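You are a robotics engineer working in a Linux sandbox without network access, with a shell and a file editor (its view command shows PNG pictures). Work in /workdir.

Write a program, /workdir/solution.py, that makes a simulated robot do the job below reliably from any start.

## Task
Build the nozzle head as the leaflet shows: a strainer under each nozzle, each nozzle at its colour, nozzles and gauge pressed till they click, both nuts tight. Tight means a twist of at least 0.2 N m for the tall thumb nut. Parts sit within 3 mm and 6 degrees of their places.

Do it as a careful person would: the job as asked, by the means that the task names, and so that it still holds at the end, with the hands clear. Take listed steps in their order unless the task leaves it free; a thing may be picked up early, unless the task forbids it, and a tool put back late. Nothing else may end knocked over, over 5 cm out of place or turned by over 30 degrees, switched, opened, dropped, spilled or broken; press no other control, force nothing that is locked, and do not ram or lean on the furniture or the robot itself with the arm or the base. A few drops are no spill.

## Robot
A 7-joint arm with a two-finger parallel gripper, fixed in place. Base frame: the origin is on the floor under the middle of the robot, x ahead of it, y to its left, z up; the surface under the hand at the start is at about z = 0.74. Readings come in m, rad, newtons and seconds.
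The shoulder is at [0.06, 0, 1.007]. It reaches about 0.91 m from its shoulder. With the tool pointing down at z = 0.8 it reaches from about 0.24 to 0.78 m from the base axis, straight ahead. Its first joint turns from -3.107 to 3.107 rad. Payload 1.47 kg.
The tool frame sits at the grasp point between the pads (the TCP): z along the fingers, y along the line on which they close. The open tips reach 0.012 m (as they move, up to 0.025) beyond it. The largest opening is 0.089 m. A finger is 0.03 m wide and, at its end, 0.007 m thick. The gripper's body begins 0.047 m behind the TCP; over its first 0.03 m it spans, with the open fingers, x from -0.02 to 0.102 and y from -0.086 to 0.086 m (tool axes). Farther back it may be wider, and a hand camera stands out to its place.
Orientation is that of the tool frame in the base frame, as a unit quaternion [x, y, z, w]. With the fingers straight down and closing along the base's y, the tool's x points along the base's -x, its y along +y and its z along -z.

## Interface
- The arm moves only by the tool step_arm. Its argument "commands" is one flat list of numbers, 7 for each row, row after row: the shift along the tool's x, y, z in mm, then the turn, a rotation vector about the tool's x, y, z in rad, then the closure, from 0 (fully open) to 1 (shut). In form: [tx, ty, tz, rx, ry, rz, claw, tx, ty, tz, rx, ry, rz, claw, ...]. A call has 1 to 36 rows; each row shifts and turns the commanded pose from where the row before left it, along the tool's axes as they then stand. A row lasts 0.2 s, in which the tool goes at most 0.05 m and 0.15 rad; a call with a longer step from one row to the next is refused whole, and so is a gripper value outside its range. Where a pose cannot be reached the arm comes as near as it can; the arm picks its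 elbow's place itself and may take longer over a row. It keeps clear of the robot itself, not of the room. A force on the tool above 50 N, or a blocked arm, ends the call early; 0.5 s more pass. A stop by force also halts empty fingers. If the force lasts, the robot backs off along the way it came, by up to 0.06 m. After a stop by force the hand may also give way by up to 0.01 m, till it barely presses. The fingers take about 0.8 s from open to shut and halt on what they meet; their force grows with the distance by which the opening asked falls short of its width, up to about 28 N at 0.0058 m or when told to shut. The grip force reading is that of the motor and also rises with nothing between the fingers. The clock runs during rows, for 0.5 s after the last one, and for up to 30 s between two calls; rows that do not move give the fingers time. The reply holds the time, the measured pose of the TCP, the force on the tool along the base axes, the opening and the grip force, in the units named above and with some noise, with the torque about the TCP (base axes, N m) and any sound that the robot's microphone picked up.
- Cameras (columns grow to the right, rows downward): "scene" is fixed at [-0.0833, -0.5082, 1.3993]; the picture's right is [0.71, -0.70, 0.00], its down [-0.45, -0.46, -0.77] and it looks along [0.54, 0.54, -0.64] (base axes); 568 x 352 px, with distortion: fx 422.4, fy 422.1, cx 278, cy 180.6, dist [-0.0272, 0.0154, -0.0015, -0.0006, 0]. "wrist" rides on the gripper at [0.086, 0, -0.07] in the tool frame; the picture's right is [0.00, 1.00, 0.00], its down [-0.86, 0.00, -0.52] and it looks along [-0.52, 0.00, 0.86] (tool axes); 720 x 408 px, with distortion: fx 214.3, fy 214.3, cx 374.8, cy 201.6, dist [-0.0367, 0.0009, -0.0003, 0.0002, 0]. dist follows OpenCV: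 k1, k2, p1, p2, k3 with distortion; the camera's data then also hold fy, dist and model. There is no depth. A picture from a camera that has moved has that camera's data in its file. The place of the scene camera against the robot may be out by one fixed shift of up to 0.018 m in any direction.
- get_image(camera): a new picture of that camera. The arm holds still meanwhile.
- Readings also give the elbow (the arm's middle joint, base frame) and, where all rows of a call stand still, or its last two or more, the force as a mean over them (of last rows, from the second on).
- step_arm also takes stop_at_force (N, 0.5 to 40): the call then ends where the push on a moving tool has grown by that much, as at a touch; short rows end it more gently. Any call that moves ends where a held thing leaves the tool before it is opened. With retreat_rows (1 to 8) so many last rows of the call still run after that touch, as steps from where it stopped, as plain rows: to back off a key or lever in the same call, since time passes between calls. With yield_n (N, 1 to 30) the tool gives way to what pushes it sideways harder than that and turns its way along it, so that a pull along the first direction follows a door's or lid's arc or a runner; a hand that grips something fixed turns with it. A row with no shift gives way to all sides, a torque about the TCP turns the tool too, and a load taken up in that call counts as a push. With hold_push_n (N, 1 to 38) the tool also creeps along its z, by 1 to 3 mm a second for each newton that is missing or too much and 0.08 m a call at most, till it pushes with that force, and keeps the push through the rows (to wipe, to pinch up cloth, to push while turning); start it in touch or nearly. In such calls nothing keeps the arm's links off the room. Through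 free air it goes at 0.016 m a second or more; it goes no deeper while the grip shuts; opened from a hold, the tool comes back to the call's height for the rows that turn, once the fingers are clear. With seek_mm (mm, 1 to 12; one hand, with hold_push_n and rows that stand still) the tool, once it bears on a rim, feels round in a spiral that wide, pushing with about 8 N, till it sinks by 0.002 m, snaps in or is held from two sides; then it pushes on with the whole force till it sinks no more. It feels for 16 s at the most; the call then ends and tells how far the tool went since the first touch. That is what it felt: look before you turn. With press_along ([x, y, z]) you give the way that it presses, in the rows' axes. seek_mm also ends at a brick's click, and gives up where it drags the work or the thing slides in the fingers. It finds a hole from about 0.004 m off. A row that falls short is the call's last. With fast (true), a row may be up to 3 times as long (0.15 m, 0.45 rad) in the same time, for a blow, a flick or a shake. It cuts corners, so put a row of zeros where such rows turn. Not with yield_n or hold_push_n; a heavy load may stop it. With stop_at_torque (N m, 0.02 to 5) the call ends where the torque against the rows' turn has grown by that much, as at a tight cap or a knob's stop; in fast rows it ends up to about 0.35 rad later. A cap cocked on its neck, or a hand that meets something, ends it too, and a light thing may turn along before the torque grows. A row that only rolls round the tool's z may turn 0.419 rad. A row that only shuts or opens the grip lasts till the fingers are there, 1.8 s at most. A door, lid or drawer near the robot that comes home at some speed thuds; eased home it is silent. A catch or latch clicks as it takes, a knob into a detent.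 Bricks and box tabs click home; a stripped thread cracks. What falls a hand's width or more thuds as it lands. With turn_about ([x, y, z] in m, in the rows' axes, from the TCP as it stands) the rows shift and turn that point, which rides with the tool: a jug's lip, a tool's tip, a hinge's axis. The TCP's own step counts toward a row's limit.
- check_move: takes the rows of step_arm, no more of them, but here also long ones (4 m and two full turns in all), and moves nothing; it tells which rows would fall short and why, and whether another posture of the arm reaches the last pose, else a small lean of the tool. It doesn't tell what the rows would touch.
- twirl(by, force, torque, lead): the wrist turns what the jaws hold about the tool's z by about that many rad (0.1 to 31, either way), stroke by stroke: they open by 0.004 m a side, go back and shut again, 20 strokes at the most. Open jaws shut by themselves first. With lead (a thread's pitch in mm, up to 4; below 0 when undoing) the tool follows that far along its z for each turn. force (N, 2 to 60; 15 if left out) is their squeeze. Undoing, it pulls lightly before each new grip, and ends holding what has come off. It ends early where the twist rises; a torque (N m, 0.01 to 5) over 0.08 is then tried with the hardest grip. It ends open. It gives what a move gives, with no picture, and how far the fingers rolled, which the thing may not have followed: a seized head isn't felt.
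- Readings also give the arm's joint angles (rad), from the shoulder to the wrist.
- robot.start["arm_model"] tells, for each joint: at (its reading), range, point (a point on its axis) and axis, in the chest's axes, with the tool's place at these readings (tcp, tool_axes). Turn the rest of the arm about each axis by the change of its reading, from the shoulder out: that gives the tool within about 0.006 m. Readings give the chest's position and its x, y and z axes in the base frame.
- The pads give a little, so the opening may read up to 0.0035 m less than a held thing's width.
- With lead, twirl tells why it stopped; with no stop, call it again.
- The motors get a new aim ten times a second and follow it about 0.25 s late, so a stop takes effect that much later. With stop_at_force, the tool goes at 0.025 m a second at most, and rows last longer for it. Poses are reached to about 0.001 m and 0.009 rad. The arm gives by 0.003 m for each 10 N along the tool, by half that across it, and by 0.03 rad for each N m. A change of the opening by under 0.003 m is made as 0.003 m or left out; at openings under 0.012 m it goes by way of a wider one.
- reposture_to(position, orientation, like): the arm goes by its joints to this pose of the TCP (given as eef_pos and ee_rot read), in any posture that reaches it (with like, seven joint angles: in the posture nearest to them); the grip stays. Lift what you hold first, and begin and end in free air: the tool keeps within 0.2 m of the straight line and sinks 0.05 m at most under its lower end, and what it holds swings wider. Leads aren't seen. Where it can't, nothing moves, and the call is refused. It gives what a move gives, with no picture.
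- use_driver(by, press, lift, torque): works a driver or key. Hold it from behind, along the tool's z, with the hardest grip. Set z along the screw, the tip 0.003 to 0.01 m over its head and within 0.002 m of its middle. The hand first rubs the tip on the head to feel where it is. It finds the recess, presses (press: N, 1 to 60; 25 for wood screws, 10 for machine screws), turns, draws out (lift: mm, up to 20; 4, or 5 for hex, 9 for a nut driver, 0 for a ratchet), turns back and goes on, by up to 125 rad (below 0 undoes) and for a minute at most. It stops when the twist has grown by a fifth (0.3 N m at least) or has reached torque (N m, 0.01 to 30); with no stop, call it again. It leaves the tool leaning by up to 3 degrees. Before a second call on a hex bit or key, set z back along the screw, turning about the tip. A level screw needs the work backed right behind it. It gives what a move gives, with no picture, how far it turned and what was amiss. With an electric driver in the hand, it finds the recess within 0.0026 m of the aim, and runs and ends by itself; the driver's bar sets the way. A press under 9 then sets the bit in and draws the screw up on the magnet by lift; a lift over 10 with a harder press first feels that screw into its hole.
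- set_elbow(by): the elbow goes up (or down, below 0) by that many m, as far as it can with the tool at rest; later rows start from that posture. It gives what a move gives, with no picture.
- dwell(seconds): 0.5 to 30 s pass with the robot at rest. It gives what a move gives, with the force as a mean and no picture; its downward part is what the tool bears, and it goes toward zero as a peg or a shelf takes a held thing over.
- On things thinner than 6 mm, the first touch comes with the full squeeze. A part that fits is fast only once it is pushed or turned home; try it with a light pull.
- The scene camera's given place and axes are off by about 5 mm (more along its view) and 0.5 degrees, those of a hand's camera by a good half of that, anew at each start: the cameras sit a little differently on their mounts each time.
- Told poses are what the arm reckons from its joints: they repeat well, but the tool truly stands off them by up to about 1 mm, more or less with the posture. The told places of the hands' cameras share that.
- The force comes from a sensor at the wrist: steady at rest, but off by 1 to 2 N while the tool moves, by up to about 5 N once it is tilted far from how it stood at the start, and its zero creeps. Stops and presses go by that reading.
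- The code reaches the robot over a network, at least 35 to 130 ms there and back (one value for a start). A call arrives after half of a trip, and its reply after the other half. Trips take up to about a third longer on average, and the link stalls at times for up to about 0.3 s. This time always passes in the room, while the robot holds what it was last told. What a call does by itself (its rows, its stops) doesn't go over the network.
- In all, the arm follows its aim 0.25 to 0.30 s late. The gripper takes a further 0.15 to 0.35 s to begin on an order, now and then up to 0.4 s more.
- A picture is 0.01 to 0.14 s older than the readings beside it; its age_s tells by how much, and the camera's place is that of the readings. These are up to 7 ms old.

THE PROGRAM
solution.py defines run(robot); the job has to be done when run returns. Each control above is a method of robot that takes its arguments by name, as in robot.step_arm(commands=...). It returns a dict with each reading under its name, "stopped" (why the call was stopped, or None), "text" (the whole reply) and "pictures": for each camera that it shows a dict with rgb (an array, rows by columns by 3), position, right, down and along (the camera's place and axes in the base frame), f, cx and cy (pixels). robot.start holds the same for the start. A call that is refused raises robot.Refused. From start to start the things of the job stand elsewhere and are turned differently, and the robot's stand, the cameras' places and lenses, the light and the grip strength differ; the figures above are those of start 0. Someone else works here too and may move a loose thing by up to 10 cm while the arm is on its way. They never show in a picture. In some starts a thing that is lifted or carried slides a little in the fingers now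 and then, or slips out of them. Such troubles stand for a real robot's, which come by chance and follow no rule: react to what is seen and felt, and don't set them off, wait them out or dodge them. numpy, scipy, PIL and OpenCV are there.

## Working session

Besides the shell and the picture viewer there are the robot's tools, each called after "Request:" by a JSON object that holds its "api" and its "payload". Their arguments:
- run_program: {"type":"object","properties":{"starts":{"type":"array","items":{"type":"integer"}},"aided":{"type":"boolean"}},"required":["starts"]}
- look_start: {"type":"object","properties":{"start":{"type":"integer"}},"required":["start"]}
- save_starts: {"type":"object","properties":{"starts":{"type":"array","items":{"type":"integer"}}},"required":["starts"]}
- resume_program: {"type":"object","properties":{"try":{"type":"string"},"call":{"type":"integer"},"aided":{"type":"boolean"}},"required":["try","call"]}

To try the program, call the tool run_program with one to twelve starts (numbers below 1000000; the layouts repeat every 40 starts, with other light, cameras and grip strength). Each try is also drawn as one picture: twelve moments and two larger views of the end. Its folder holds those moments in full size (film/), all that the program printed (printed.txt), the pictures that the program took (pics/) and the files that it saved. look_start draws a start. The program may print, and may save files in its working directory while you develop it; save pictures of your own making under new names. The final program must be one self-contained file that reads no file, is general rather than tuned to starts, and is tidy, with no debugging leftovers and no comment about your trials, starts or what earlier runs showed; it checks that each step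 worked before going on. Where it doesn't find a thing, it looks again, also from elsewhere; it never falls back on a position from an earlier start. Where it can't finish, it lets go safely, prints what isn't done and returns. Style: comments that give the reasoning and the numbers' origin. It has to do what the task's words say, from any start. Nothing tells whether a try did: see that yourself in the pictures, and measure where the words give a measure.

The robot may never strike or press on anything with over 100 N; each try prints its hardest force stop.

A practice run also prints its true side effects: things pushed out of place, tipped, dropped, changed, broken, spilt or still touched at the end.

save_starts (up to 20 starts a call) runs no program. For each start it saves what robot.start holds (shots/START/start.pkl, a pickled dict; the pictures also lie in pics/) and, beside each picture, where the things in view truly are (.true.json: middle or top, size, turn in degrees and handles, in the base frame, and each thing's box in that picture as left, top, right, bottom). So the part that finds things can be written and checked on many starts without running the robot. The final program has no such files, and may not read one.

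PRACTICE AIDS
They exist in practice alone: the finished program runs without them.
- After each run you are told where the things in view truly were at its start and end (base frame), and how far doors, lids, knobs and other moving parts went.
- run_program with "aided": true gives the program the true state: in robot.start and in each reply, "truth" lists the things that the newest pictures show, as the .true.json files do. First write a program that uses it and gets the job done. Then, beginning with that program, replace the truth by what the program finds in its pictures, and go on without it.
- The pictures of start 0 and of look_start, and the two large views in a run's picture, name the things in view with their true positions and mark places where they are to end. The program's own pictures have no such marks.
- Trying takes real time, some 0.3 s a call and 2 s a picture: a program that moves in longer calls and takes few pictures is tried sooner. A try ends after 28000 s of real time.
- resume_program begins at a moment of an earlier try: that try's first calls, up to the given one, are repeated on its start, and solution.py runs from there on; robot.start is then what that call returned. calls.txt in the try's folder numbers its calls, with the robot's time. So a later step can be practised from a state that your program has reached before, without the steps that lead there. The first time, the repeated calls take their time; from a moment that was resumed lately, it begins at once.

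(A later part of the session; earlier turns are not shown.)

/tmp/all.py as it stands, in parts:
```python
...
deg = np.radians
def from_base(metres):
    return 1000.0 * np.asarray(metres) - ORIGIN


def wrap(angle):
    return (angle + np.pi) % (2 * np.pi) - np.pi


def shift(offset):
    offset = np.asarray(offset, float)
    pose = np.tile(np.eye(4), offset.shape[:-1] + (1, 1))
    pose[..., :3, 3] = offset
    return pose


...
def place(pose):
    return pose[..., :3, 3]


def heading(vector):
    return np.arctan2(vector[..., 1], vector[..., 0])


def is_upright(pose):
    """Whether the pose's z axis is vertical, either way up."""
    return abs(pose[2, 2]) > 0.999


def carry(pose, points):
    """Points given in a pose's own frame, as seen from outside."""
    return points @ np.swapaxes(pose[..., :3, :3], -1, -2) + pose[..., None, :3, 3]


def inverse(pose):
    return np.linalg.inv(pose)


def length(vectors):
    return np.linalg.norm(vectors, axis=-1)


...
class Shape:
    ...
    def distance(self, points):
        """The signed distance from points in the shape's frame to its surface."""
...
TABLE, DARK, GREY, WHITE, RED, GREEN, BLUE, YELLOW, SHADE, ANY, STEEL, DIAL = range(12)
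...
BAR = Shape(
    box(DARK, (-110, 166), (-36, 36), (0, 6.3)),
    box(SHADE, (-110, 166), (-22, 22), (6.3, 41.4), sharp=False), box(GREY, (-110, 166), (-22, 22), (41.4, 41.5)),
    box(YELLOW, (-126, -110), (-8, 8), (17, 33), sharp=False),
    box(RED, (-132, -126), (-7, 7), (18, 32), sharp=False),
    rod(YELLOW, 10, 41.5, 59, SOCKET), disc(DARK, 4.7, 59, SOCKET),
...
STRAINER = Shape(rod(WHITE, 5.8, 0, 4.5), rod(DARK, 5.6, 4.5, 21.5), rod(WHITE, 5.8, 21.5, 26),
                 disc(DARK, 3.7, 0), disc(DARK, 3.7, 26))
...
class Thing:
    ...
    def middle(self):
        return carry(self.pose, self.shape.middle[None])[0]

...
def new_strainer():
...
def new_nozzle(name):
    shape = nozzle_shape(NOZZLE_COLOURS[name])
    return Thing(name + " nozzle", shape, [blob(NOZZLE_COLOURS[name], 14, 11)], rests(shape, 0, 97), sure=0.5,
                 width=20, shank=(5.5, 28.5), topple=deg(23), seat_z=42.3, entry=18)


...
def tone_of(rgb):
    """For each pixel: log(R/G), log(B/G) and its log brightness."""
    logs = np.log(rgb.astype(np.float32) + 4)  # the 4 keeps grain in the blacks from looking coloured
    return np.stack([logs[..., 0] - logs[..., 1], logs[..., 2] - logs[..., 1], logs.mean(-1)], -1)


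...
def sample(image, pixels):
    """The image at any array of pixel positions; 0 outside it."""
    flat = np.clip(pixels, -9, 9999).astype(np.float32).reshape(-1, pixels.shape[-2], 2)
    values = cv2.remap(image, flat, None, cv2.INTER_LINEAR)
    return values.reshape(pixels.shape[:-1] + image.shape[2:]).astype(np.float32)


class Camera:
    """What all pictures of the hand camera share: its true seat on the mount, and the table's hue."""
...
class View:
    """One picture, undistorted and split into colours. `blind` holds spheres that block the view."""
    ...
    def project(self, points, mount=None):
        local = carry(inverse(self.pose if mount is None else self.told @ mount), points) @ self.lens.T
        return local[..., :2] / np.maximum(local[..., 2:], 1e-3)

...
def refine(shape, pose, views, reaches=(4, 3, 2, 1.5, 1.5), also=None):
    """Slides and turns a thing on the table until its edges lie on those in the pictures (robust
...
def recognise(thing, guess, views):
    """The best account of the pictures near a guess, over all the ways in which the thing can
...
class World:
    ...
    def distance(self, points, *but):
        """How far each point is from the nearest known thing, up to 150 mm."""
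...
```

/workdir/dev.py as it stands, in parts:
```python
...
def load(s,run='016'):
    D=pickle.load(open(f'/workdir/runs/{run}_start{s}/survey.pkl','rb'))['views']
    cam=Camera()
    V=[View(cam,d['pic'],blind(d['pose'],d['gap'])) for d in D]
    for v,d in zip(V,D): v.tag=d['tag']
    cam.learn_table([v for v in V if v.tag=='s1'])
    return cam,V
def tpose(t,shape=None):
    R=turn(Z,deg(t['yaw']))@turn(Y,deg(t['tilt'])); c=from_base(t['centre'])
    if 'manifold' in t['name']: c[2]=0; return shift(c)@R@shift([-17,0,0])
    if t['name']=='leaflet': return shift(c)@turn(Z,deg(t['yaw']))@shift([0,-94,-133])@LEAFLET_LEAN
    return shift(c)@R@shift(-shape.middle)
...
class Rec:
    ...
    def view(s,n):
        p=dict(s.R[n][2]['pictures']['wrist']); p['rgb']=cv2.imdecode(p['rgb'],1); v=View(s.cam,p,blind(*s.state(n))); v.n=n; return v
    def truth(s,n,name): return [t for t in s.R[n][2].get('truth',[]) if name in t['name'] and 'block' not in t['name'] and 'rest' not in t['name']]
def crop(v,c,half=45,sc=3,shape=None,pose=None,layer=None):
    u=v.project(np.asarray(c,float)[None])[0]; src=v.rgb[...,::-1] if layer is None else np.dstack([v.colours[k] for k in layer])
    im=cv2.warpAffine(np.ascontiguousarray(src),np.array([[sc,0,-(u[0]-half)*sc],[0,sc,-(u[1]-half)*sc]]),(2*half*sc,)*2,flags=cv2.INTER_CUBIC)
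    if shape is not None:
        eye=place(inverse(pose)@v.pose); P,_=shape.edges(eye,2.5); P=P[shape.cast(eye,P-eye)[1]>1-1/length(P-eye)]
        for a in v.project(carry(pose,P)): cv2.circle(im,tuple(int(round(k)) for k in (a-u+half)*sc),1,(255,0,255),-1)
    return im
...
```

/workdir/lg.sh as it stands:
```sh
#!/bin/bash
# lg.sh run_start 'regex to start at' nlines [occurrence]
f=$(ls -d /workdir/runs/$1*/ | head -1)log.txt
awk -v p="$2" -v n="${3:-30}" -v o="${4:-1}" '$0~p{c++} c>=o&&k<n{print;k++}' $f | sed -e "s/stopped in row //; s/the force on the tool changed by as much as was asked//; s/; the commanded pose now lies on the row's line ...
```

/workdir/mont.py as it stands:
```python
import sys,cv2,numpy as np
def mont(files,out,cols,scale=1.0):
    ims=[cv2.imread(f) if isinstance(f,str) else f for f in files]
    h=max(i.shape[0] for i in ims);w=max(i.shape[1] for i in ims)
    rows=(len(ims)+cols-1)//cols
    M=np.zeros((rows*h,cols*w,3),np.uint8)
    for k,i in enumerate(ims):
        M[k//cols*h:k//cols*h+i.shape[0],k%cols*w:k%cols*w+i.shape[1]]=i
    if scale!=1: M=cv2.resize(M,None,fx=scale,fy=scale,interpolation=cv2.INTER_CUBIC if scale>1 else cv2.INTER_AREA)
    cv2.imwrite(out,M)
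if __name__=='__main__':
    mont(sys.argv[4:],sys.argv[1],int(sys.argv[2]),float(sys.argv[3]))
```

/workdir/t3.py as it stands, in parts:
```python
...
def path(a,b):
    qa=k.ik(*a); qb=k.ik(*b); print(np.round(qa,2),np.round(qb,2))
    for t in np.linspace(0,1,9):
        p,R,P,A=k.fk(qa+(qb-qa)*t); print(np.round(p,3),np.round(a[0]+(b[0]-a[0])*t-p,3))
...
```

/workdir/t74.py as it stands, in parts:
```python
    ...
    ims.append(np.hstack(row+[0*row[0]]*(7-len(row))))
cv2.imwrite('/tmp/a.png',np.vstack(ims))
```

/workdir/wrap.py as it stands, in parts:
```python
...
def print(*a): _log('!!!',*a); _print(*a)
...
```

```bash
cd /workdir && export OMP_NUM_THREADS=1 OPENBLAS_NUM_THREADS=1; grep -h "recognise strainer f0 0.[3-9].*tilt 90.*ttilt 90" runs/02[5-7]*/log.txt | awk '{print $(NF)}' | tr '\n' ' '; cat > ly.py <<'EOF'
from dev import *
def lying():
    D=pickle.load(open('/workdir/lying.pkl','rb'))
    for o in D:
        vs=[]; cam=Camera(); cam.__dict__.update(o['views'][0]['camera'])
        for d in o['views']:
            v=View.__new__(View); v.__dict__.update(d); v.camera=cam; v.__dict__.pop('colours',None); vs.append(v)
        o['views']=vs
    return D
EOF
cat > t76.py <<'EOF'
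from ly import *
D=lying(); s=new_strainer(); ims=[]
for k,o in enumerate(D):
    sc,P=recognise(s,shift(o['c']*[1,1,0]),o['views'][:2]); o['P']=P
    db=BAR.distance(carry(inverse(tpose(o['bar'])),o['c'][None]))[0] if o['bar'] else -1
    print(k,o['run'],'%.2f'%sc,'e%.1f'%length(carry(P,s.shape.middle[None])[0]-o['c']),'dyaw %.0f'%np.degrees(wrap(2*(heading(P[:3,2])-deg(o['t']['yaw'])))/2),'up' if is_upright(P) else '','bar %.0f'%db)
    if sc<.42:
        ims.append(np.hstack([np.hstack([crop(v,o['c'],24,4),crop(v,o['c'],24,4,layer=(WHITE,TABLE,DARK))]) for v in (o['views']*3)[:3]])); cv2.putText(ims[-1],'%d %.2f'%(k,sc),(2,16),0,.6,(0,0,255),2)
cv2.imwrite('/tmp/a.png',np.vstack(ims[:8]))
EOF
python t76.py
```

```text
-89.2 90.8 92.5 87.6 -91.8 -93.8 -91.4 -92.3 90.2 94.3 89.5 88.5 -91.0 -92.8 91.3 -91.5 88.3 -90.7 -91.4 -90.1 89.7 -89.9 89.7 -92.8 -91.9 -75.1 -74.7 -90.4 -90.1 92.5 90.9 89.0 -90.4 -90.5 89.3 92.3 -90.2 -90.7 88.9 89.8 90.3 -90.9 -89.5 -91.4 -89.9 90.1 89.7 88.8 89.7 90.1 89.2 88.2 -89.7 -89.9 90.0 22.1 18.9 18.0 91.6 90.9 0 025_start5 0.38 e1.4 dyaw 89  bar 90
1 026_start12 0.25 e4.4 dyaw -90  bar 108
2 026_start13 0.50 e3.3 dyaw -90  bar 34
3 026_start13 0.38 e2.5 dyaw 90  bar 91
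4 026_start21 0.48 e1.1 dyaw -89  bar 21
5 026_start22 0.40 e1.4 dyaw 89  bar 232
6 026_start22 0.58 e0.2 dyaw 90  bar 229
7 026_start23 0.41 e0.8 dyaw 89  bar 17
8 026_start8 0.56 e1.2 dyaw 88  bar 96
9 026_start8 0.52 e1.7 dyaw 90  bar 43
10 026_start9 0.56 e0.5 dyaw -90  bar 64
11 027_start13 0.46 e2.5 dyaw -89  bar 56
12 027_start13 0.28 e0.7 dyaw -89  bar 9
13 027_start25 0.55 e0.9 dyaw 90  bar 246
14 027_start25 0.40 e1.6 dyaw -85  bar 8
15 027_start25 0.55 e1.9 dyaw -88  bar 82
16 027_start25 0.45 e0.8 dyaw -88  bar 29
17 027_start29 0.62 e0.3 dyaw 89  bar 118
18 027_start29 0.35 e1.4 dyaw 85  bar 18
19 027_start29 0.49 e0.5 dyaw 90  bar 18
20 027_start30 0.55 e0.6 dyaw -90  bar 85
21 027_start30 0.23 e0.7 dyaw -89  bar 8
22 027_start30 0.51 e0.4 dyaw -88  bar 35
23 027_start31 0.50 e2.8 dyaw 89  bar 267
24 027_start31 0.55 e1.5 dyaw 88  bar 83
25 027_start31 0.63 e1.3 dyaw 89  bar 197
26 027_start31 0.48 e2.0 dyaw -88  bar 28
27 027_start31 0.62 e1.5 dyaw -89  bar 206
28 027_start32 0.57 e0.5 dyaw 88  bar 84
29 027_start32 0.32 e3.2 dyaw -85  bar 9
30 027_start32 0.51 e0.7 dyaw 90  bar 84
31 027_start32 0.58 e0.7 dyaw 89  bar 79
32 027_start32 0.48 e0.3 dyaw 90  bar 22
33 027_start34 0.46 e1.4 dyaw 89  bar 83
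34 027_start34 0.35 e1.5 dyaw -83  bar 14
35 027_start34 0.43 e2.0 dyaw -89  bar 99
36 027_start37 0.60 e1.1 dyaw -90  bar 55
37 027_start37 0.35 e0.8 dyaw -86  bar 7
38 027_start37 0.43 e0.7 dyaw 88  bar 272
39 027_start37 0.59 e1.2 dyaw -90  bar 85
40 027_start38 0.54 e1.0 dyaw -89  bar 170
41 027_start38 0.57 e1.5 dyaw -88  bar 188
```

View /tmp/a.png

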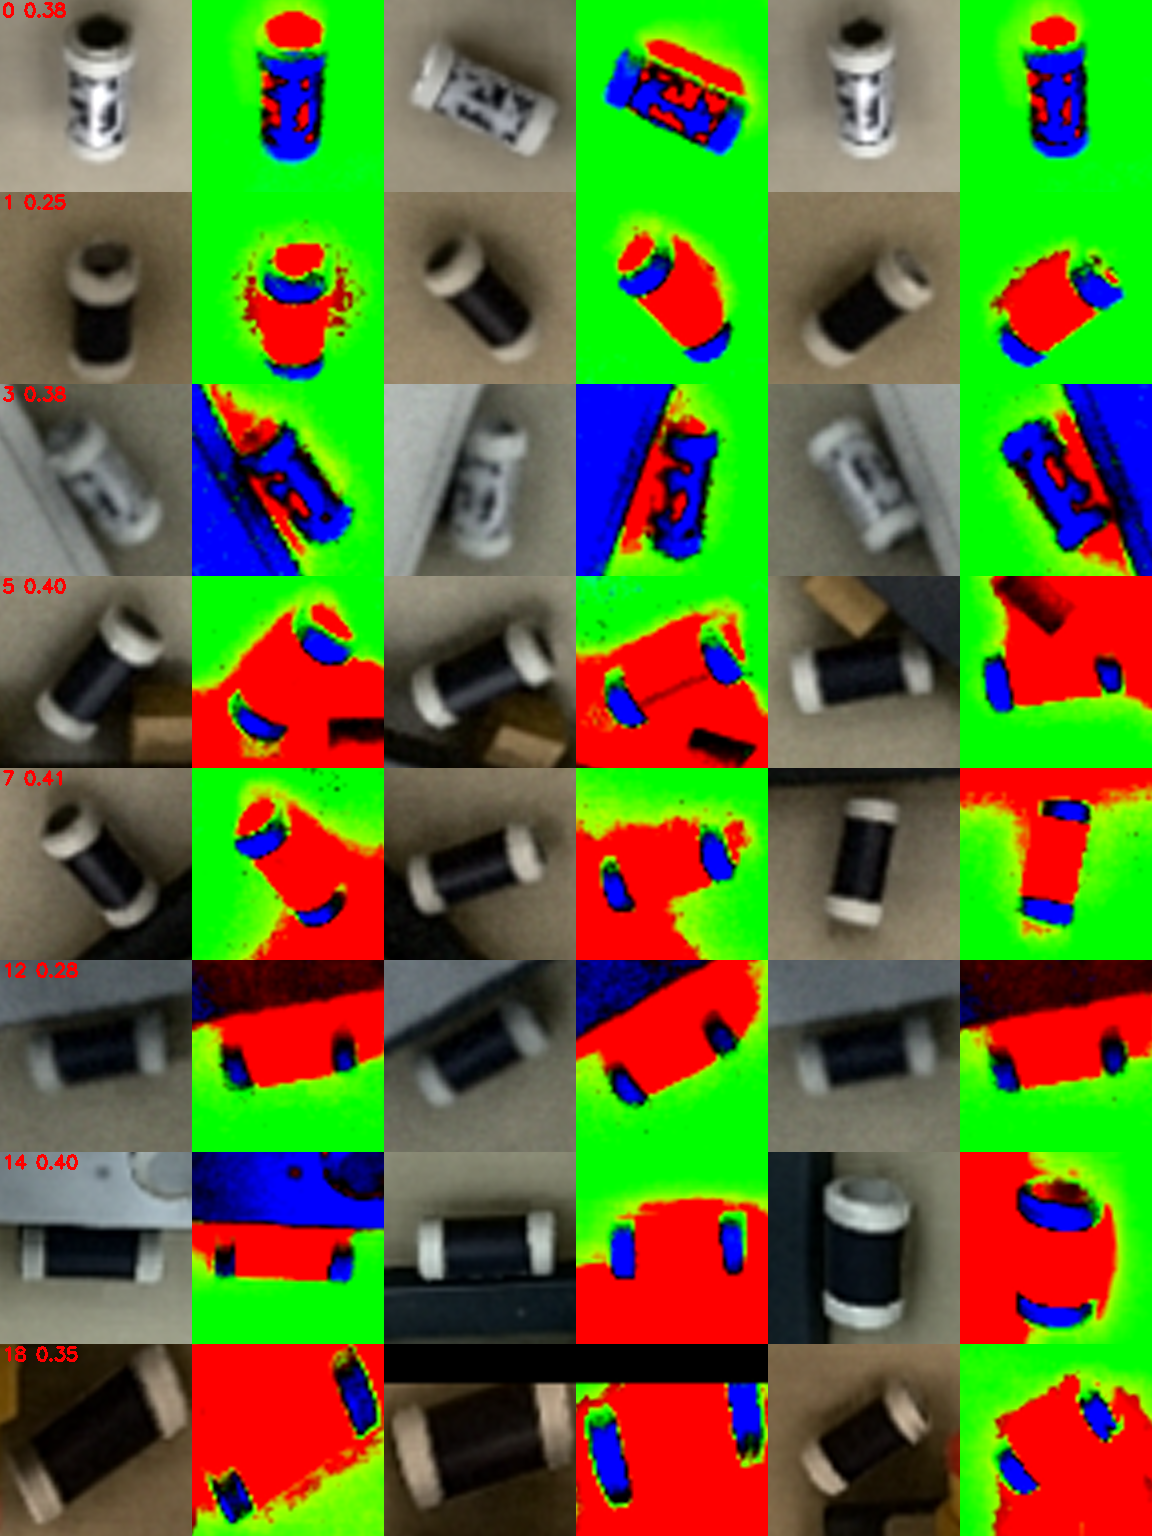

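```bash
cd /workdir && export OMP_NUM_THREADS=1 OPENBLAS_NUM_THREADS=1; cat > t77.py <<'EOF'
# negatives: close inspections of junk taken for strainers
from dev import *
import os
out=[]
for d in sorted(glob.glob('runs/02[4-7]_start*')):
    if not os.path.exists(d+'/rec.pkl'): continue
    L=[]
    for l in open(d+'/log.txt'):
        m=re.match(r'\[ *(\d+).*recognise strainer f0 (\S+) at \[(.*?)\] tilt (\d+) err \[(.*?)\]',l)
        if m and length(np.array(m[5].split(),float))>12 and float(m[2])>.08: L.append((int(m[1]),float(m[2]),np.array(m[3].split(),float)))
    if not L: continue
    r=Rec(d[5:])
    for n,sc,c in L[:12]:
        vs=[r.view(k) for k in [k for k in r.pics if k<=n][-2:]]
        out.append(dict(run=d[5:],c=c,sc=sc,views=vs))
    print(d,len(L),flush=True)
pickle.dump([{**o,'views':[v.__dict__|{'camera':v.camera.__dict__} for v in o['views']]} for o in out],open('junk.pkl','wb'))
EOF
timeout 400 python t77.py; sed -i "s/def lying():/def lying(f='lying'):/; s#'/workdir/lying.pkl'#f'/workdir/{f}.pkl'#" ly.py
for k in strainer "red nozzle" "green nozzle" "blue nozzle" "yellow nozzle" "thumb nut" gauge "keeper plate"; do python - "$k" <<'EOF'
import sys,re,glob,numpy as np
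k=sys.argv[1]; P={};N=[]
for f in glob.glob('runs/02[4-7]*/log.txt'):
    for l in open(f):
        m=re.match(r'\[ *(\d+).*recognise '+k+r' f(\d+) (\S+) at \[(.*?)\] tilt (\d+) err \[(.*?)\]',l)
        if m:
            e=np.linalg.norm(np.array(m[6].split(),float))
            if e<4: P[f,m[1],m[4][:8]]=max(P.get((f,m[1],m[4][:8]),0),float(m[3]))
            elif e>12: N.append(float(m[3]))
print(k,len(P),'pos',np.sort(list(P.values()))[:12],'neg',np.sort(N)[::-1][:10])
EOF
done
```

```text
runs/024_start5 27
runs/026_start12 5
runs/026_start13 2
runs/026_start16 29
runs/026_start18 29
runs/026_start21 1
runs/026_start22 8
runs/026_start23 1
runs/026_start8 4
runs/026_start9 1
runs/027_start13 18
runs/027_start25 1
runs/027_start29 14
runs/027_start30 14
runs/027_start32 7
runs/027_start34 1
runs/027_start37 46
runs/027_start38 1
strainer 298 pos [0.27 0.27 0.28 0.28 0.28 0.31 0.32 0.33 0.33 0.35 0.35 0.36] neg [0.48 0.48 0.47 0.47 0.45 0.42 0.42 0.41 0.41 0.4 ]
red nozzle 98 pos [0.44 0.44 0.45 0.46 0.46 0.47 0.47 0.47 0.48 0.48 0.49 0.49] neg [0.44 0.21 0.04 0.03 0.01 0.  ]
green nozzle 94 pos [0.49 0.51 0.54 0.54 0.55 0.56 0.57 0.57 0.57 0.58 0.58 0.58] neg [0.43 0.12 0.11 0.09]
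blue nozzle 95 pos [0.5  0.53 0.54 0.55 0.55 0.55 0.56 0.56 0.58 0.58 0.58 0.59] neg [0.45 0.4  0.38 0.36 0.01 0.  ]
yellow nozzle 87 pos [0.57 0.57 0.59 0.6  0.6  0.61 0.61 0.61 0.61 0.62 0.62 0.62] neg [0.48 0.42 0.42 0.39 0.34 0.34 0.34 0.33 0.24 0.22]
thumb nut 82 pos [0.59 0.65 0.66 0.66 0.67 0.69 0.69 0.71 0.72 0.72 0.72 0.72] neg [0.42 0.39 0.37 0.35 0.35 0.34 0.34 0.28 0.27 0.25]
gauge 26 pos [0.56 0.59 0.61 0.61 0.62 0.62 0.62 0.62 0.62 0.62 0.64 0.65] neg [0.35 0.28 0.19 0.14 0.13 0.11 0.09 0.08 0.07 0.03]
keeper plate 74 pos [0.11 0.13 0.14 0.17 0.2  0.21 0.22 0.22 0.24 0.24 0.27 0.28] neg [0.24 0.18 0.17 0.16 0.15 0.14 0.14 0.14 0.13 0.13]
```

```bash
cd /workdir && export OMP_NUM_THREADS=1 OPENBLAS_NUM_THREADS=1; python - <<'EOF'
import sys,re,glob,numpy as np
for k in ("strainer","red nozzle","green nozzle","blue nozzle","yellow nozzle","thumb nut","gauge","keeper plate"):
    G={}
    for f in glob.glob('runs/02[5-7]*/log.txt'):
        for l in open(f):
            m=re.match(r'\[ *(\d+).*recognise '+k+r' f(\d+) (\S+) at \[(.*?)\] tilt (\d+) err \[(.*?)\]',l)
            if m:
                e=np.linalg.norm(np.array(m[6].split(),float))
                G.setdefault((f[5:-8],m[1]),[]).append((float(m[3]),round(e),int(m[2]),int(m[5])))
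    B=[(max(v),key) for key,v in G.items()]
    print(k,len(B)); print('  pos',[(b[0],key[0][:3]+key[0][9:]) for b,key in sorted(B) if b[1]<5][:8]); print('  neg',[(*b,key[0][:3]+key[0][9:],key[1]) for b,key in sorted(B,reverse=True) if b[1]>=5][:8 if k=='strainer' else 3])
EOF
cat > t78.py <<'EOF'
from ly import *
s=new_strainer(); out=[]
for name in ('lying','junk'):
    for k,o in enumerate(lying(name)):
        for a in ([0] if name=='junk' else range(0,min(len(o['views'])-1,6),2)):
            vs=o['views'][a:a+2]
            sc,P=recognise(s,shift(o['c']*[1,1,0]),vs)
            if is_upright(P): out.append((name,k,sc,0,0,1,0)); continue
            sh,P2=refine(STRAINER,P,vs,(2,1.5,1.5))
            def bands(v):
                eye=place(inverse(P)@v.pose); d=eye*[1,1,0]/length(eye*[1,1,0])+P[2,:3]; d=5.7*d/length(d)
                pts=d+np.outer([2.2,23.8,8,13,18],Z); l=tone_of(sample(v.rgb,v.project(carry(P,pts))[None])[0])[:,2]
                return l[:2].min()-l[2:].max()
            out.append((name,k,sc,sh,np.mean([bands(v) for v in vs]),0,length(carry(P,s.shape.middle[None])[0]-o['c'])))
pickle.dump(out,open('/tmp/o78.pkl','wb'))
for name in ('lying','junk'):
    L=[o for o in out if o[0]==name and not o[5]]
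    print(name,len(L),'upright',sorted([round(float(o[2]),2) for o in out if o[0]==name and o[5]])[::-1][:8])
    for o in (sorted(L,key=lambda o:o[2])[:22] if name=='lying' else sorted(L,key=lambda o:-o[2]-o[3])[:14]): print('  %d col %.2f edge %.2f band %.2f e%.1f'%(o[1],*o[2:5],o[6]))
EOF
timeout 500 python t78.py
```

```text
strainer 445
  pos [(0.27, '02713'), (0.27, '02730'), (0.28, '02730'), (0.28, '02730'), (0.28, '02713'), (0.31, '02713'), (0.33, '02713'), (0.33, '02737')]
  neg [(0.48, 517, 0, 90, '02616', '277'), (0.48, 202, 0, 90, '02618', '302'), (0.47, 516, 0, 90, '02616', '272'), (0.47, 44, 0, 90, '02737', '718'), (0.42, 314, 0, 90, '02713', '390'), (0.42, 17, 44, 90, '02612', '176'), (0.41, 413, 0, 90, '02737', '657'), (0.41, 211, 0, 90, '02618', '291')]
red nozzle 77
  pos [(0.44, '0257'), (0.44, '0269'), (0.45, '0257'), (0.46, '0257'), (0.46, '02734'), (0.47, '0269'), (0.47, '02734'), (0.47, '02724')]
  neg [(0.44, 14, 0, 97, '02738', '284'), (0.21, 23, 0, 97, '02731', '387'), (0.04, 39, 0, 97, '02734', '282')]
green nozzle 67
  pos [(0.49, '0269'), (0.51, '0269'), (0.54, '02623'), (0.54, '02724'), (0.55, '02710'), (0.56, '0269'), (0.57, '0255'), (0.57, '0268')]
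  neg [(0.43, 15, 0, 97, '02614', '208')]
blue nozzle 66
  pos [(0.5, '02734'), (0.53, '02731'), (0.55, '02610'), (0.55, '02710'), (0.56, '02724'), (0.56, '0255'), (0.58, '02615'), (0.58, '0268')]
  neg [(0.45, 17, 0, 97, '02716', '293'), (0.4, 13, 0, 97, '02716', '274'), (0.38, 18, 0, 97, '02716', '239')]
yellow nozzle 60
  pos [(0.57, '02610'), (0.57, '02734'), (0.59, '02732'), (0.6, '02732'), (0.6, '02734'), (0.61, '02710'), (0.61, '02724'), (0.61, '02731')]
  neg [(0.48, 17, 0, 97, '02621', '348'), (0.01, 69, 0, 97, '02622', '478'), (0.0, 37, 0, 97, '0255', '400')]
thumb nut 51
  pos [(0.65, '0257'), (0.66, '0257'), (0.66, '02731'), (0.67, '02731'), (0.69, '02734'), (0.69, '02734'), (0.72, '02734'), (0.72, '02731')]
  neg [(0.17, 118, 0, 90, '02732', '855'), (0.03, 39, 0, 73, '02725', '611'), (0.01, 121, 0, 73, '02716', '455')]
gauge 26
  pos [(0.56, '02734'), (0.59, '02716'), (0.61, '0255'), (0.62, '02716'), (0.64, '0255'), (0.65, '02716'), (0.66, '0257'), (0.66, '02725')]
  neg [(0.35, 269, 0, 0, '0255', '676'), (0.28, 274, 0, 0, '0255', '638'), (0.13, 279, 0, 90, '02716', '619')]
keeper plate 78
  pos [(0.11, '02732'), (0.14, '02610'), (0.17, '02610'), (0.2, '02622'), (0.21, '0268'), (0.22, '02610'), (0.22, '02710'), (0.24, '02610')]
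  neg [(0.24, 36, 0, 0, '02610', '586'), (0.18, 47, 44, 0, '02610', '639'), (0.16, 97, 44, 0, '02710', '530')]
lying 84 upright []
  37 col 0.22 edge 0.52 band 0.07 e1.5
  21 col 0.23 edge 0.68 band 2.29 e0.7
  1 col 0.25 edge 0.33 band -0.47 e4.4
  12 col 0.28 edge 0.61 band 2.11 e0.7
  29 col 0.28 edge 0.42 band 0.13 e0.5
  12 col 0.30 edge 0.28 band 2.12 e1.1
  21 col 0.30 edge 0.49 band 1.62 e1.2
  29 col 0.32 edge 0.19 band 0.54 e3.2
  8 col 0.33 edge 0.40 band 2.36 e1.7
  21 col 0.34 edge 0.57 band 2.39 e2.4
  18 col 0.35 edge 0.51 band 2.42 e1.4
  34 col 0.35 edge 0.27 band 1.58 e1.5
  3 col 0.35 edge 0.28 band 0.03 e2.0
  37 col 0.35 edge 0.45 band 1.76 e0.8
  7 col 0.36 edge 0.62 band 1.42 e0.8
  37 col 0.36 edge 0.53 band 1.65 e0.5
  14 col 0.37 edge 0.58 band 1.52 e2.0
  5 col 0.37 edge 0.46 band 1.68 e1.4
  3 col 0.38 edge 0.37 band 0.20 e2.5
  0 col 0.38 edge 0.55 band 0.01 e1.4
  35 col 0.39 edge 0.41 band 0.00 e2.1
  26 col 0.39 edge 0.56 band 1.65 e1.5
junk 103 upright [0.27, 0.26, 0.24, 0.24, 0.23, 0.22, 0.21, 0.18]
  69 col 0.42 edge 0.14 band -0.05 e0.6
  41 col 0.35 edge 0.18 band -0.03 e9.5
  42 col 0.37 edge 0.15 band -0.04 e0.3
  74 col 0.23 edge 0.29 band -0.87 e0.9
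  28 col 0.38 edge 0.08 band -0.03 e10.7
  26 col 0.37 edge 0.07 band -0.91 e0.3
  113 col 0.33 edge 0.10 band -0.74 e0.8
  114 col 0.39 edge 0.03 band -0.10 e13.4
  17 col 0.31 edge 0.10 band -0.08 e1.0
  27 col 0.34 edge 0.07 band -0.04 e5.2
  18 col 0.25 edge 0.16 band -0.07 e1.1
  61 col 0.21 edge 0.20 band 0.09 e0.6
  30 col 0.31 edge 0.08 band -0.43 e1.7
  88 col 0.22 edge 0.18 band -1.11 e3.2
```

```bash
cd /workdir && for s in 29 30 37; do echo == $s; grep -n "MESS\|DROP\|!!!\|=====\|sightings strainer\|recognise strainer f0" runs/027_start$s/log.txt | tail -n 42 | sed 's/  */ /g; s/recognise strainer/rs/; s/sightings strainer/ss/' | cut -c1-130 | grep -v "rs f0 0.[01]" | head -24; done
```

```text
== 29
72:[170 297s] rs f0 0.23 at [123. 234. 6.] tilt 90 err [-247.2 -103.6 -41.2] ttilt 0 dyaw -51.9
79:[190 330s] ss [(0.25, 175, 340, 29)]
80:[190 330s] ss [(0.29, 223, 324, 51), (0.23, 387, 347, 53), (0.21, 276, 332, 65)]
81:[195 368s] rs f0 0.24 at [240. 330. 6.] tilt 90 err [-130. -8.4 -41.2] ttilt 0 dyaw 136.4
91:[231 403s] ss [(0.56, 324, 704, 13), (0.21, 822, 15, 6), (0.21, 742, -65, 6)]
92:[231 403s] ss [(0.56, 324, 704, 13), (0.21, 742, -65, 6)]
93:[236 440s] rs f0 0.65 at [324. 704. 13.] tilt 0 err [ 0.8 -0.4 0. ] ttilt 0
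98:[247 456s] DROP strainer f 0.23 [206. 364. 215.]
100:[249 459s] !!! Trying again: the strainer has slipped.
102:[250 460s] ===== strainer 18.0
111:[264 475s] rs f0 0.24 at [190. 363. 6.] tilt 90 err [ 14.2 -15.9 -0.2] ttilt 90 dyaw 95.7
114:[264 475s] ss [(0.57, 176, 379, 6), (0.39, 487, 305, 6), (0.37, 316, 101, 21), (0.36, 648, -2, 13), (0.32, 526, 300, 6), (0.23
115:[268 490s] rs f0 0.49 at [176. 379. 6.] tilt 90 err [ 0. -0.3 -0.2] ttilt 90 dyaw -90.5
126:[282 519s] ===== strainer 54.0
127:[288 526s] rs f0 0.66 at [238. 453. 13.] tilt 0 err [ 0.4 -0.1 0. ] ttilt 0
140:[305 551s] ===== strainer 18.0
143:[311 558s] ss [(0.24, 773, 26, 6), (0.23, 681, 30, 6), (0.19, 753, 29, 6), (0.19, 709, -85, 21)]
144:[311 558s] ss []
145:[311 558s] ss []
153:[349 610s] ss [(0.21, 737, -71, 6), (0.2, 823, 15, 6)]
154:[349 610s] ss [(0.21, 737, -71, 6), (0.2, 823, 15, 6)]
155:[349 610s] ss []
156:[349 610s] ss [(0.4, 447, 361, 51), (0.31, 204, 312, 46), (0.25, 449, 334, 57), (0.25, 351, 334, 52), (0.23, 388, 336, 51), (0
160:[357 652s] rs f0 0.27 at [210. 311. 6.] tilt 90 err [-88.1 -23.3 -41.2] ttilt 0 dyaw 8.9
== 30
112:[254 487s] rs f0 0.62 at [ 58. 524. 13.] tilt 0 err [0.5 0.2 0. ] ttilt 0
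124:[270 510s] ===== strainer -18.0
125:[276 520s] rs f0 0.74 at [162. 773. 13.] tilt 0 err [ 0.5 -0.7 0. ] ttilt 0
130:[287 537s] DROP strainer f 0.42 [140. 453. 195.]
132:[289 540s] !!! Trying again: the strainer has slipped.
134:[290 541s] ===== strainer -18.0
136:[294 545s] ss [(0.52, 151, 470, 6), (0.5, 38, 317, 6), (0.4, 231, 545, 21), (0.33, 346, 158, 6), (0.33, 95, 642, 6), (0.3, 308
137:[298 560s] rs f0 0.52 at [151. 470. 6.] tilt 90 err [ 0.1 0. -0.2] ttilt 90 dyaw 92.3
145:[313 587s] ===== strainer -18.0
146:[319 595s] rs f0 0.63 at [ 79. 493. 13.] tilt 0 err [-0.2 -0.5 0. ] ttilt 0
157:[335 618s] ===== strainer 18.0
158:[341 626s] rs f0 0.28 at [288. 478. 6.] tilt 90 err [ 0.6 0.2 -0.2] ttilt 90 dyaw -89.8
161:[341 626s] ss [(0.42, 317, 341, 6), (0.41, 172, 475, 6), (0.33, 734, 259, 13), (0.32, 125, 610, 6), (0.3, 117, 572, 6), (0.28,
172:[368 683s] ss [(0.32, 166, 514, 23), (0.26, 199, 644, 22), (0.23, 301, 355, 21), (0.21, 131, 573, 19)]
173:[373 705s] rs f0 0.24 at [171. 520. 6.] tilt 90 err [-11.4 -28.7 -41.2] ttilt 0 dyaw -163.8
176:[373 705s] ss [(0.34, 277, 440, 47), (0.3, 280, 380, 51), (0.27, 238, 442, 56), (0.22, 163, 567, 50), (0.22, 304, 406, 48), (0
180:[381 737s] rs f0 0.22 at [273. 381. 6.] tilt 90 err [ 27.9 -79.8 -41.2] ttilt 180 dyaw 147.9
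190:[415 771s] ss [(0.2, -284, 828, 6), (0.18, 131, 665, 6)]
191:[415 771s] ss [(0.35, 288, 479, 6), (0.22, -260, 851, 6), (0.2, -271, 837, 6), (0.18, 131, 665, 6)]
192:[422 811s] rs f0 0.27 at [288. 478. 6.] tilt 90 err [ 0.6 0.4 -0.2] ttilt 90 dyaw -94.1
195:[422 811s] ss []
196:[422 811s] ss [(0.21, 196, 508, 48), (0.19, 187, 527, 47)]
204:[457 876s] ss [(0.22, 841, 253, 6), (0.19, 420, 152, 6), (0.18, 96, 636, 6)]
205:[457 876s] ss [(0.22, 841, 253, 6), (0.19, 420, 152, 6), (0.19, 133, 676, 6), (0.18, 96, 636, 6)]
== 37
363:[748 1512s] ss [(0.23, 348, 101, 55), (0.22, 325, 102, 50), (0.21, 371, 95, 50), (0.2, 306, 142, 49), (0.2, 278, 125, 56), (0.
370:[782 1575s] ss [(0.25, 174, 158, 6), (0.19, 621, -518, 6), (0.18, 783, 353, 21)]
371:[782 1575s] ss [(0.27, 184, 67, 6), (0.25, 174, 158, 6), (0.19, 574, 91, 6), (0.19, 621, -518, 6), (0.18, 783, 353, 21)]
376:[793 1624s] ss [(0.38, 571, -48, 22), (0.24, 231, 148, 27), (0.18, 582, 30, 19)]
377:[800 1666s] rs f0 0.20 at [582. -43. 6.] tilt 90 err [ 147.9 -166.6 -0.2] ttilt 90 dyaw -161.4
379:[800 1666s] ss [(0.31, 344, 112, 49), (0.23, 322, 141, 47)]
380:[805 1701s] rs f0 0.31 at [339. 109. 6.] tilt 90 err [-19.3 -0.4 -41.2] ttilt 180 dyaw 159.0
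388:[812 1718s] !!! Trying again: something is in the way to the strainer.
390:[813 1719s] ===== strainer -54.0
391:[819 1727s] rs f0 0.32 at [350. 117. 6.] tilt 90 err [ -7.6 7.6 -41.2] ttilt 180 dyaw 79.4
394:[819 1727s] ss [(0.47, 509, 51, 6), (0.35, 385, -56, 6), (0.28, 463, 116, 13), (0.28, 191, 544, 6), (0.25, 229, -418, 13), (0.
402:[835 1764s] ss [(0.28, 198, 138, 19), (0.19, 221, 113, 39), (0.18, 455, 108, 26)]
405:[840 1785s] ss [(0.34, 292, 143, 69), (0.31, 294, 162, 65), (0.3, 472, 41, 47), (0.26, 222, 117, 43), (0.26, 279, 118, 54), (0
406:[845 1807s] rs f0 0.33 at [289. 143. 6.] tilt 90 err [-34.6 20.8 -41.2] ttilt 0 dyaw -11.3
418:[886 1851s] ss [(0.26, 182, 152, 6), (0.22, 801, -398, 21), (0.19, 621, -516, 6)]
419:[886 1851s] ss [(0.26, 182, 152, 6), (0.25, 185, 66, 6), (0.25, 181, -2, 6), (0.22, 801, -398, 21), (0.19, 621, -516, 6)]
426:[901 1905s] ss []
427:[901 1905s] ss [(0.32, 369, 96, 46), (0.29, 343, 111, 48), (0.25, 254, 165, 47), (0.23, 344, 131, 46), (0.21, 313, 141, 51), (
428:[906 1942s] rs f0 0.30 at [372. 105. 6.] tilt 90 err [ 13.6 -3.5 -41.2] ttilt 180 dyaw -3.4
431:[911 1951s] rs f0 0.28 at [344. 117. 6.] tilt 90 err [-14.1 7.7 -41.2] ttilt 180 dyaw -99.0
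440:[950 1993s] ss [(0.29, 805, -395, 21), (0.19, 513, 696, 6), (0.18, 837, -227, 21), (0.18, 463, 301, 6)]
441:[950 1993s] ss [(0.29, 805, -395, 21), (0.19, 522, 698, 6), (0.18, 837, -227, 21), (0.18, 463, 301, 6)]
442:[957 2034s] rs f0 0.26 at [ 811. -391. 6.] tilt 90 err [ 3.775e+02 -5.153e+02 -2.000e-01] ttilt 90 dyaw 23.0
446:[973 2064s] rs f0 0.21 at [ 830. -230. 13.] tilt 0 err [ 396.3 -354.3 7. ] ttilt 90
```

```bash
cd /workdir && grep -h "recognise red nozzle f0 0.4" runs/02[5-7]*/log.txt | sed 's/  */ /g' | cut -c1-150; grep -c "recognise red nozzle f0" runs/025_start7/log.txt runs/026_start9/log.txt runs/027_start34/log.txt runs/027_start24/log.txt;  ./lg.sh 025_start7 "===== red" 24
```

```text
[189 335s] recognise red nozzle f0 0.44 at [496. 45. 21.] tilt 0 err [-0.4 -0.3 -0.5] ttilt 0
[193 341s] recognise red nozzle f0 0.45 at [495. 45. 21.] tilt 0 err [-0.5 -0.2 -0.5] ttilt 0
[233 411s] recognise red nozzle f0 0.46 at [495. 45. 21.] tilt 0 err [-0.6 0.1 -0.5] ttilt 0
[215 389s] recognise red nozzle f0 0.47 at [272. 418. 21.] tilt 0 err [ 0.2 -0.5 -0.5] ttilt 0
[294 525s] recognise red nozzle f0 0.44 at [439. 161. 21.] tilt 0 err [ 0.4 -1.2 -0.5] ttilt 0
[253 407s] recognise red nozzle f0 0.49 at [249. 410. 21.] tilt 0 err [-1.3 0. -0.5] ttilt 0
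[257 412s] recognise red nozzle f0 0.48 at [249. 410. 21.] tilt 0 err [-0.8 -0.2 -0.5] ttilt 0
[181 297s] recognise red nozzle f0 0.47 at [190. 530. 21.] tilt 0 err [ 0.4 -1.5 -0.5] ttilt 0
[185 302s] recognise red nozzle f0 0.48 at [190. 530. 21.] tilt 0 err [-0.1 -1.2 -0.5] ttilt 0
[286 479s] recognise red nozzle f0 0.49 at [ 77. 512. 21.] tilt 0 err [-0.4 0.2 -0.5] ttilt 0
[364 606s] recognise red nozzle f0 0.47 at [329. 464. 21.] tilt 0 err [ 0.5 0.1 -0.5] ttilt 0
[368 612s] recognise red nozzle f0 0.46 at [328. 464. 21.] tilt 0 err [-1. 0.3 -0.5] ttilt 0
[284 474s] recognise red nozzle f0 0.44 at [373. 377. 11.] tilt 97 err [-11.2 9.1 0.1] ttilt 98 dyaw 82.1
runs/025_start7/log.txt:5
runs/026_start9/log.txt:8
runs/027_start34/log.txt:10
runs/027_start24/log.txt:5
[162 285s] ===== red nozzle -18.0
[166 290s] recognise red nozzle f0 0.72 at [347. 531. 11.] tilt 97 err [-1.3 -0.5 0.1] ttilt 98 dyaw 0.8
[166 290s] refresh
[166 290s] plan_fitting inf None
[166 290s] plan_staging 4.6 (20, -58)
[170 304s] follow red nozzle 0.69 moved [ 0.2 -0. 0. ] at [347. 531. 11.] tilt 97 err [-1. -0.5 0.1] ttilt 98 dyaw -0.7
[174 310s] lift [80. 0. 40.]
[181 325s] let go
[183 328s] ===== red nozzle -18.0
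[189 335s] recognise red nozzle f0 0.44 at [496. 45. 21.] tilt 0 err [-0.4 -0.3 -0.5] ttilt 0
[189 335s] sightings red nozzle [(0.45, 496, 45, 21)]
[193 341s] recognise red nozzle f0 0.45 at [495. 45. 21.] tilt 0 err [-0.5 -0.2 -0.5] ttilt 0
[193 341s] sightings red nozzle []
[193 341s] sightings red nozzle []
[229 376s] sightings keeper plate [(0.28, 630, -147, 16), (0.25, 648, -178, 16), (0.23, 614, -114, 16)]
[229 376s] sightings red nozzle [(0.54, 496, 45, 21)]
[229 376s] sightings green nozzle [(0.72, 394, 369, 11)]
[229 376s] sightings blue nozzle [(0.62, 312, 306, 21)]
[229 376s] sightings yellow nozzle [(0.77, 371, 469, 11), (0.48, 423, -153, 11), (0.41, 503, -58, 11)]
[229 376s] sightings thumb nut [(0.75, 434, -144, 13), (0.68, 496, -59, 13)]
[229 376s] sightings gauge [(0.59, 310, -287, 20), (0.24, 894, -160, 15)]
[229 376s] sightings red nozzle [(0.54, 496, 45, 21)]
[233 411s] recognise red nozzle f0 0.46 at [495. 45. 21.] tilt 0 err [-0.6 0.1 -0.5] ttilt 0
[233 411s] sightings red nozzle []
```

```bash
cd /workdir && export OMP_NUM_THREADS=1 OPENBLAS_NUM_THREADS=1; cat > t79.py <<'EOF'
from dev import *
ims=[]
for run,n,c in (('025_start7',189,[496,45,21]),('026_start9',294,[439,161,21]),('026_start9',215,[272,418,21]),('027_start24',253,[249,410,21]),('027_start34',364,[329,464,21])):
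    r=Rec(run); c=np.array(c,float); vs=[r.view(k) for k in [k for k in r.pics if k<=n][-2:]]
    s=new_nozzle('red'); sc,P=recognise(s,shift(c*[1,1,0]),vs); print(run,sc)
    ims.append(np.hstack([np.hstack([crop(v,c,36,4,s.shape,P),crop(v,c,36,4,layer=(WHITE,TABLE,RED))]) for v in vs]))
    for v in vs:
        t=tone_of(v.rgb); t[...,:2]-=r.cam.table_hue; on=length(t[...,:2])<.04; t[...,2]-=np.median(t[on,2])
        eye=place(inverse(P)@v.pose); d=eye*[1,1,0]/length(eye*[1,1,0])
        pts=np.array([10*d+z*Z for z in (9,16,24)]+[7*d+28.5*Z,11.5*d+5.5*Z,3*d+33*Z,40*Z]); u=v.project(carry(P,pts))
        print('  ',' '.join(str(a.round(2)) for a in sample(t,u[None])[0]))
cv2.imwrite('/tmp/a.png',np.vstack(ims))
EOF
python t79.py
```

```text
025_start7 0.45040110694887237
   [ 1.33 -1.23 -1.98] [ 1.24 -0.84 -1.69] [ 1.29 -0.67 -1.61] [ 0.52  0.07 -0.69] [ 1.78 -0.9  -2.41] [ 0.09 -0.   -0.48] [-0.03  0.11  0.29]
   [ 1.31 -0.89 -1.75] [ 1.26 -0.79 -1.57] [ 1.29 -0.53 -1.37] [ 1.15 -0.03 -1.05] [ 1.28 -0.21 -1.28] [ 0.11  0.04 -0.38] [-0.02  0.07 -0.  ]
026_start9 0.4373804264161063
   [ 1.28 -1.06 -1.71] [ 1.23 -1.09 -1.64] [ 1.19 -0.97 -1.5 ] [ 1.27 -0.49 -1.3 ] [ 1.13 -0.49 -1.35] [ 0.11 -0.03 -0.39] [-0.03  0.08  0.05]
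   [ 1.19 -1.04 -1.85] [ 1.22 -1.47 -1.91] [ 1.23 -1.09 -1.68] [ 0.62 -0.   -0.76] [ 1.45 -1.08 -2.16] [ 0.08  0.03 -0.42] [-0.05  0.13  0.32]
026_start9 0.4722611652017692
   [ 1.14 -0.95 -1.72] [ 1.16 -1.22 -1.73] [ 1.17 -1.28 -1.68] [ 1.07 -0.37 -1.21] [ 1.66 -1.   -2.17] [ 0.04  0.02 -0.35] [-0.03  0.09  0.03]
   [ 1.27 -1.31 -2.06] [ 1.14 -1.04 -1.69] [ 1.32 -1.36 -1.89] [ 0.88 -0.2  -1.01] [ 1.47 -1.03 -1.97] [ 0.07  0.01 -0.4 ] [-0.05  0.12  0.34]
027_start24 0.024788657668042495
   [-0.01  0.04  0.21] [-0.01  0.04  0.18] [-0.01  0.04  0.15] [-0.01  0.04  0.16] [-0.01  0.04  0.21] [-0.01  0.04  0.19] [-0.01  0.04  0.19]
   [-0.02  0.04  0.24] [-0.01  0.05  0.22] [-0.01  0.04  0.22] [-0.01  0.04  0.23] [-0.01  0.05  0.27] [-0.01  0.05  0.25] [-0.01  0.04  0.2 ]
027_start34 0.4728083299008534
   [ 1.19 -1.07 -1.74] [ 1.18 -0.71 -1.5 ] [ 1.26 -0.73 -1.48] [ 0.93 -0.1  -1.03] [ 1.37 -0.45 -1.56] [ 0.07 -0.04 -0.45] [-0.01  0.05 -0.01]
   [ 1.43 -1.02 -2.15] [ 1.18 -1.11 -1.84] [ 1.33 -1.15 -1.87] [ 0.82  0.06 -0.77] [ 1.52 -0.6  -1.98] [ 0.08 -0.03 -0.52] [-0.    0.06 -0.11]
```

View /tmp/a.png

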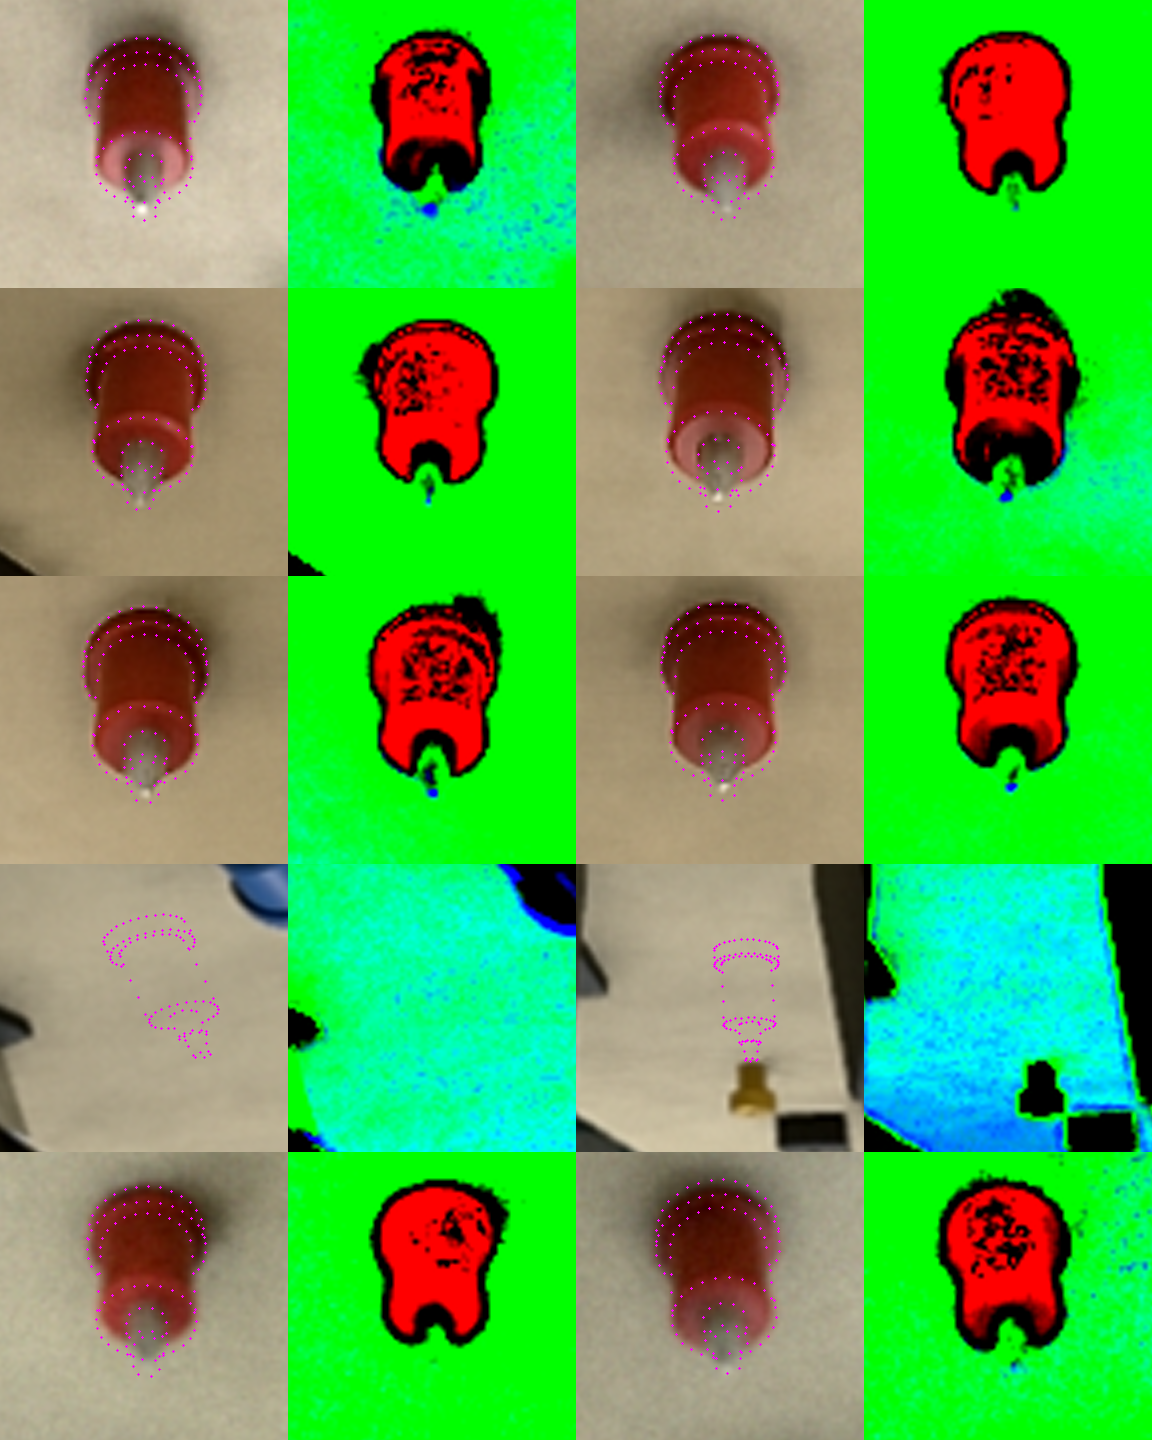

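```bash
cd /workdir && export OMP_NUM_THREADS=1 OPENBLAS_NUM_THREADS=1; cat > t80.py <<'EOF'
# close inspections of all round parts, with truth
from dev import *
import os,sys
out=[]
for d in sorted(glob.glob('runs/02[4-7]_start*'))[int(sys.argv[1])::2]:
    if not os.path.exists(d+'/rec.pkl'): continue
    L={}
    for l in open(d+'/log.txt'):
        m=re.match(r'\[ *(\d+).*recognise (strainer|\w+ nozzle|thumb nut|gauge) f0 (\S+) at \[(.*?)\] tilt (\d+) err \[(.*?)\] ttilt (\S+)',l)
        if m and length(np.array(m[6].split(),float))<20: L[int(m[1]),m[2]]=(float(m[3]),np.array(m[4].split(),float)-np.array(m[6].split(),float),float(m[7]))
    if not L: continue
    r=Rec(d[5:])
    for (n,name),(sc,c,tt) in L.items():
        vs=[r.view(k) for k in [k for k in r.pics if k<=n][-4 if name=='gauge' else -2:]]
        T=r.truth(vs[-1].n,name)
        if not T: continue
        t=min(T,key=lambda t:length(from_base(t['centre'])-c))
        out.append(dict(run=d[5:],name=name,c=from_base(t['centre']),t=t,sc=sc,n=n,views=[{**v.__dict__,'camera':v.camera.__dict__,'rgb':cv2.imencode('.png',v.rgb)[1],'clear':cv2.imencode('.png',v.clear)[1],'past_hand':None} for v in vs]))
pickle.dump(out,open(f'close{sys.argv[1]}.pkl','wb')); print(len(out))
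EOF
(python t80.py 0 & python t80.py 1; wait); cat >> ly.py <<'EOF'
def close(part=(0,1),pick=lambda o:True):
    for k in part:
        for o in pickle.load(open(f'/workdir/close{k}.pkl','rb')):
            if not pick(o): continue
            vs=[]; cam=Camera(); cam.__dict__.update(o['views'][0]['camera'])
            for d in o['views']:
                v=View.__new__(View); v.__dict__.update(d); v.camera=cam; v.rgb=cv2.imdecode(v.rgb,1); v.clear=v.past_hand=cv2.imdecode(v.clear,0); v.__dict__.pop('colours',None); vs.append(v)
            yield {**o,'views':vs}
def new(name): return new_nozzle(name.split()[0]) if 'nozzle' in name else {'strainer':new_strainer,'thumb nut':new_nut,'gauge':new_gauge}[name]()
EOF
ls -la close*.pkl
```

```text
349
397
-rw-r--r-- 1 agent agent 319430344 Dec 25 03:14 close0.pkl
-rw-r--r-- 1 agent agent 273361655 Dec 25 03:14 close1.pkl
```

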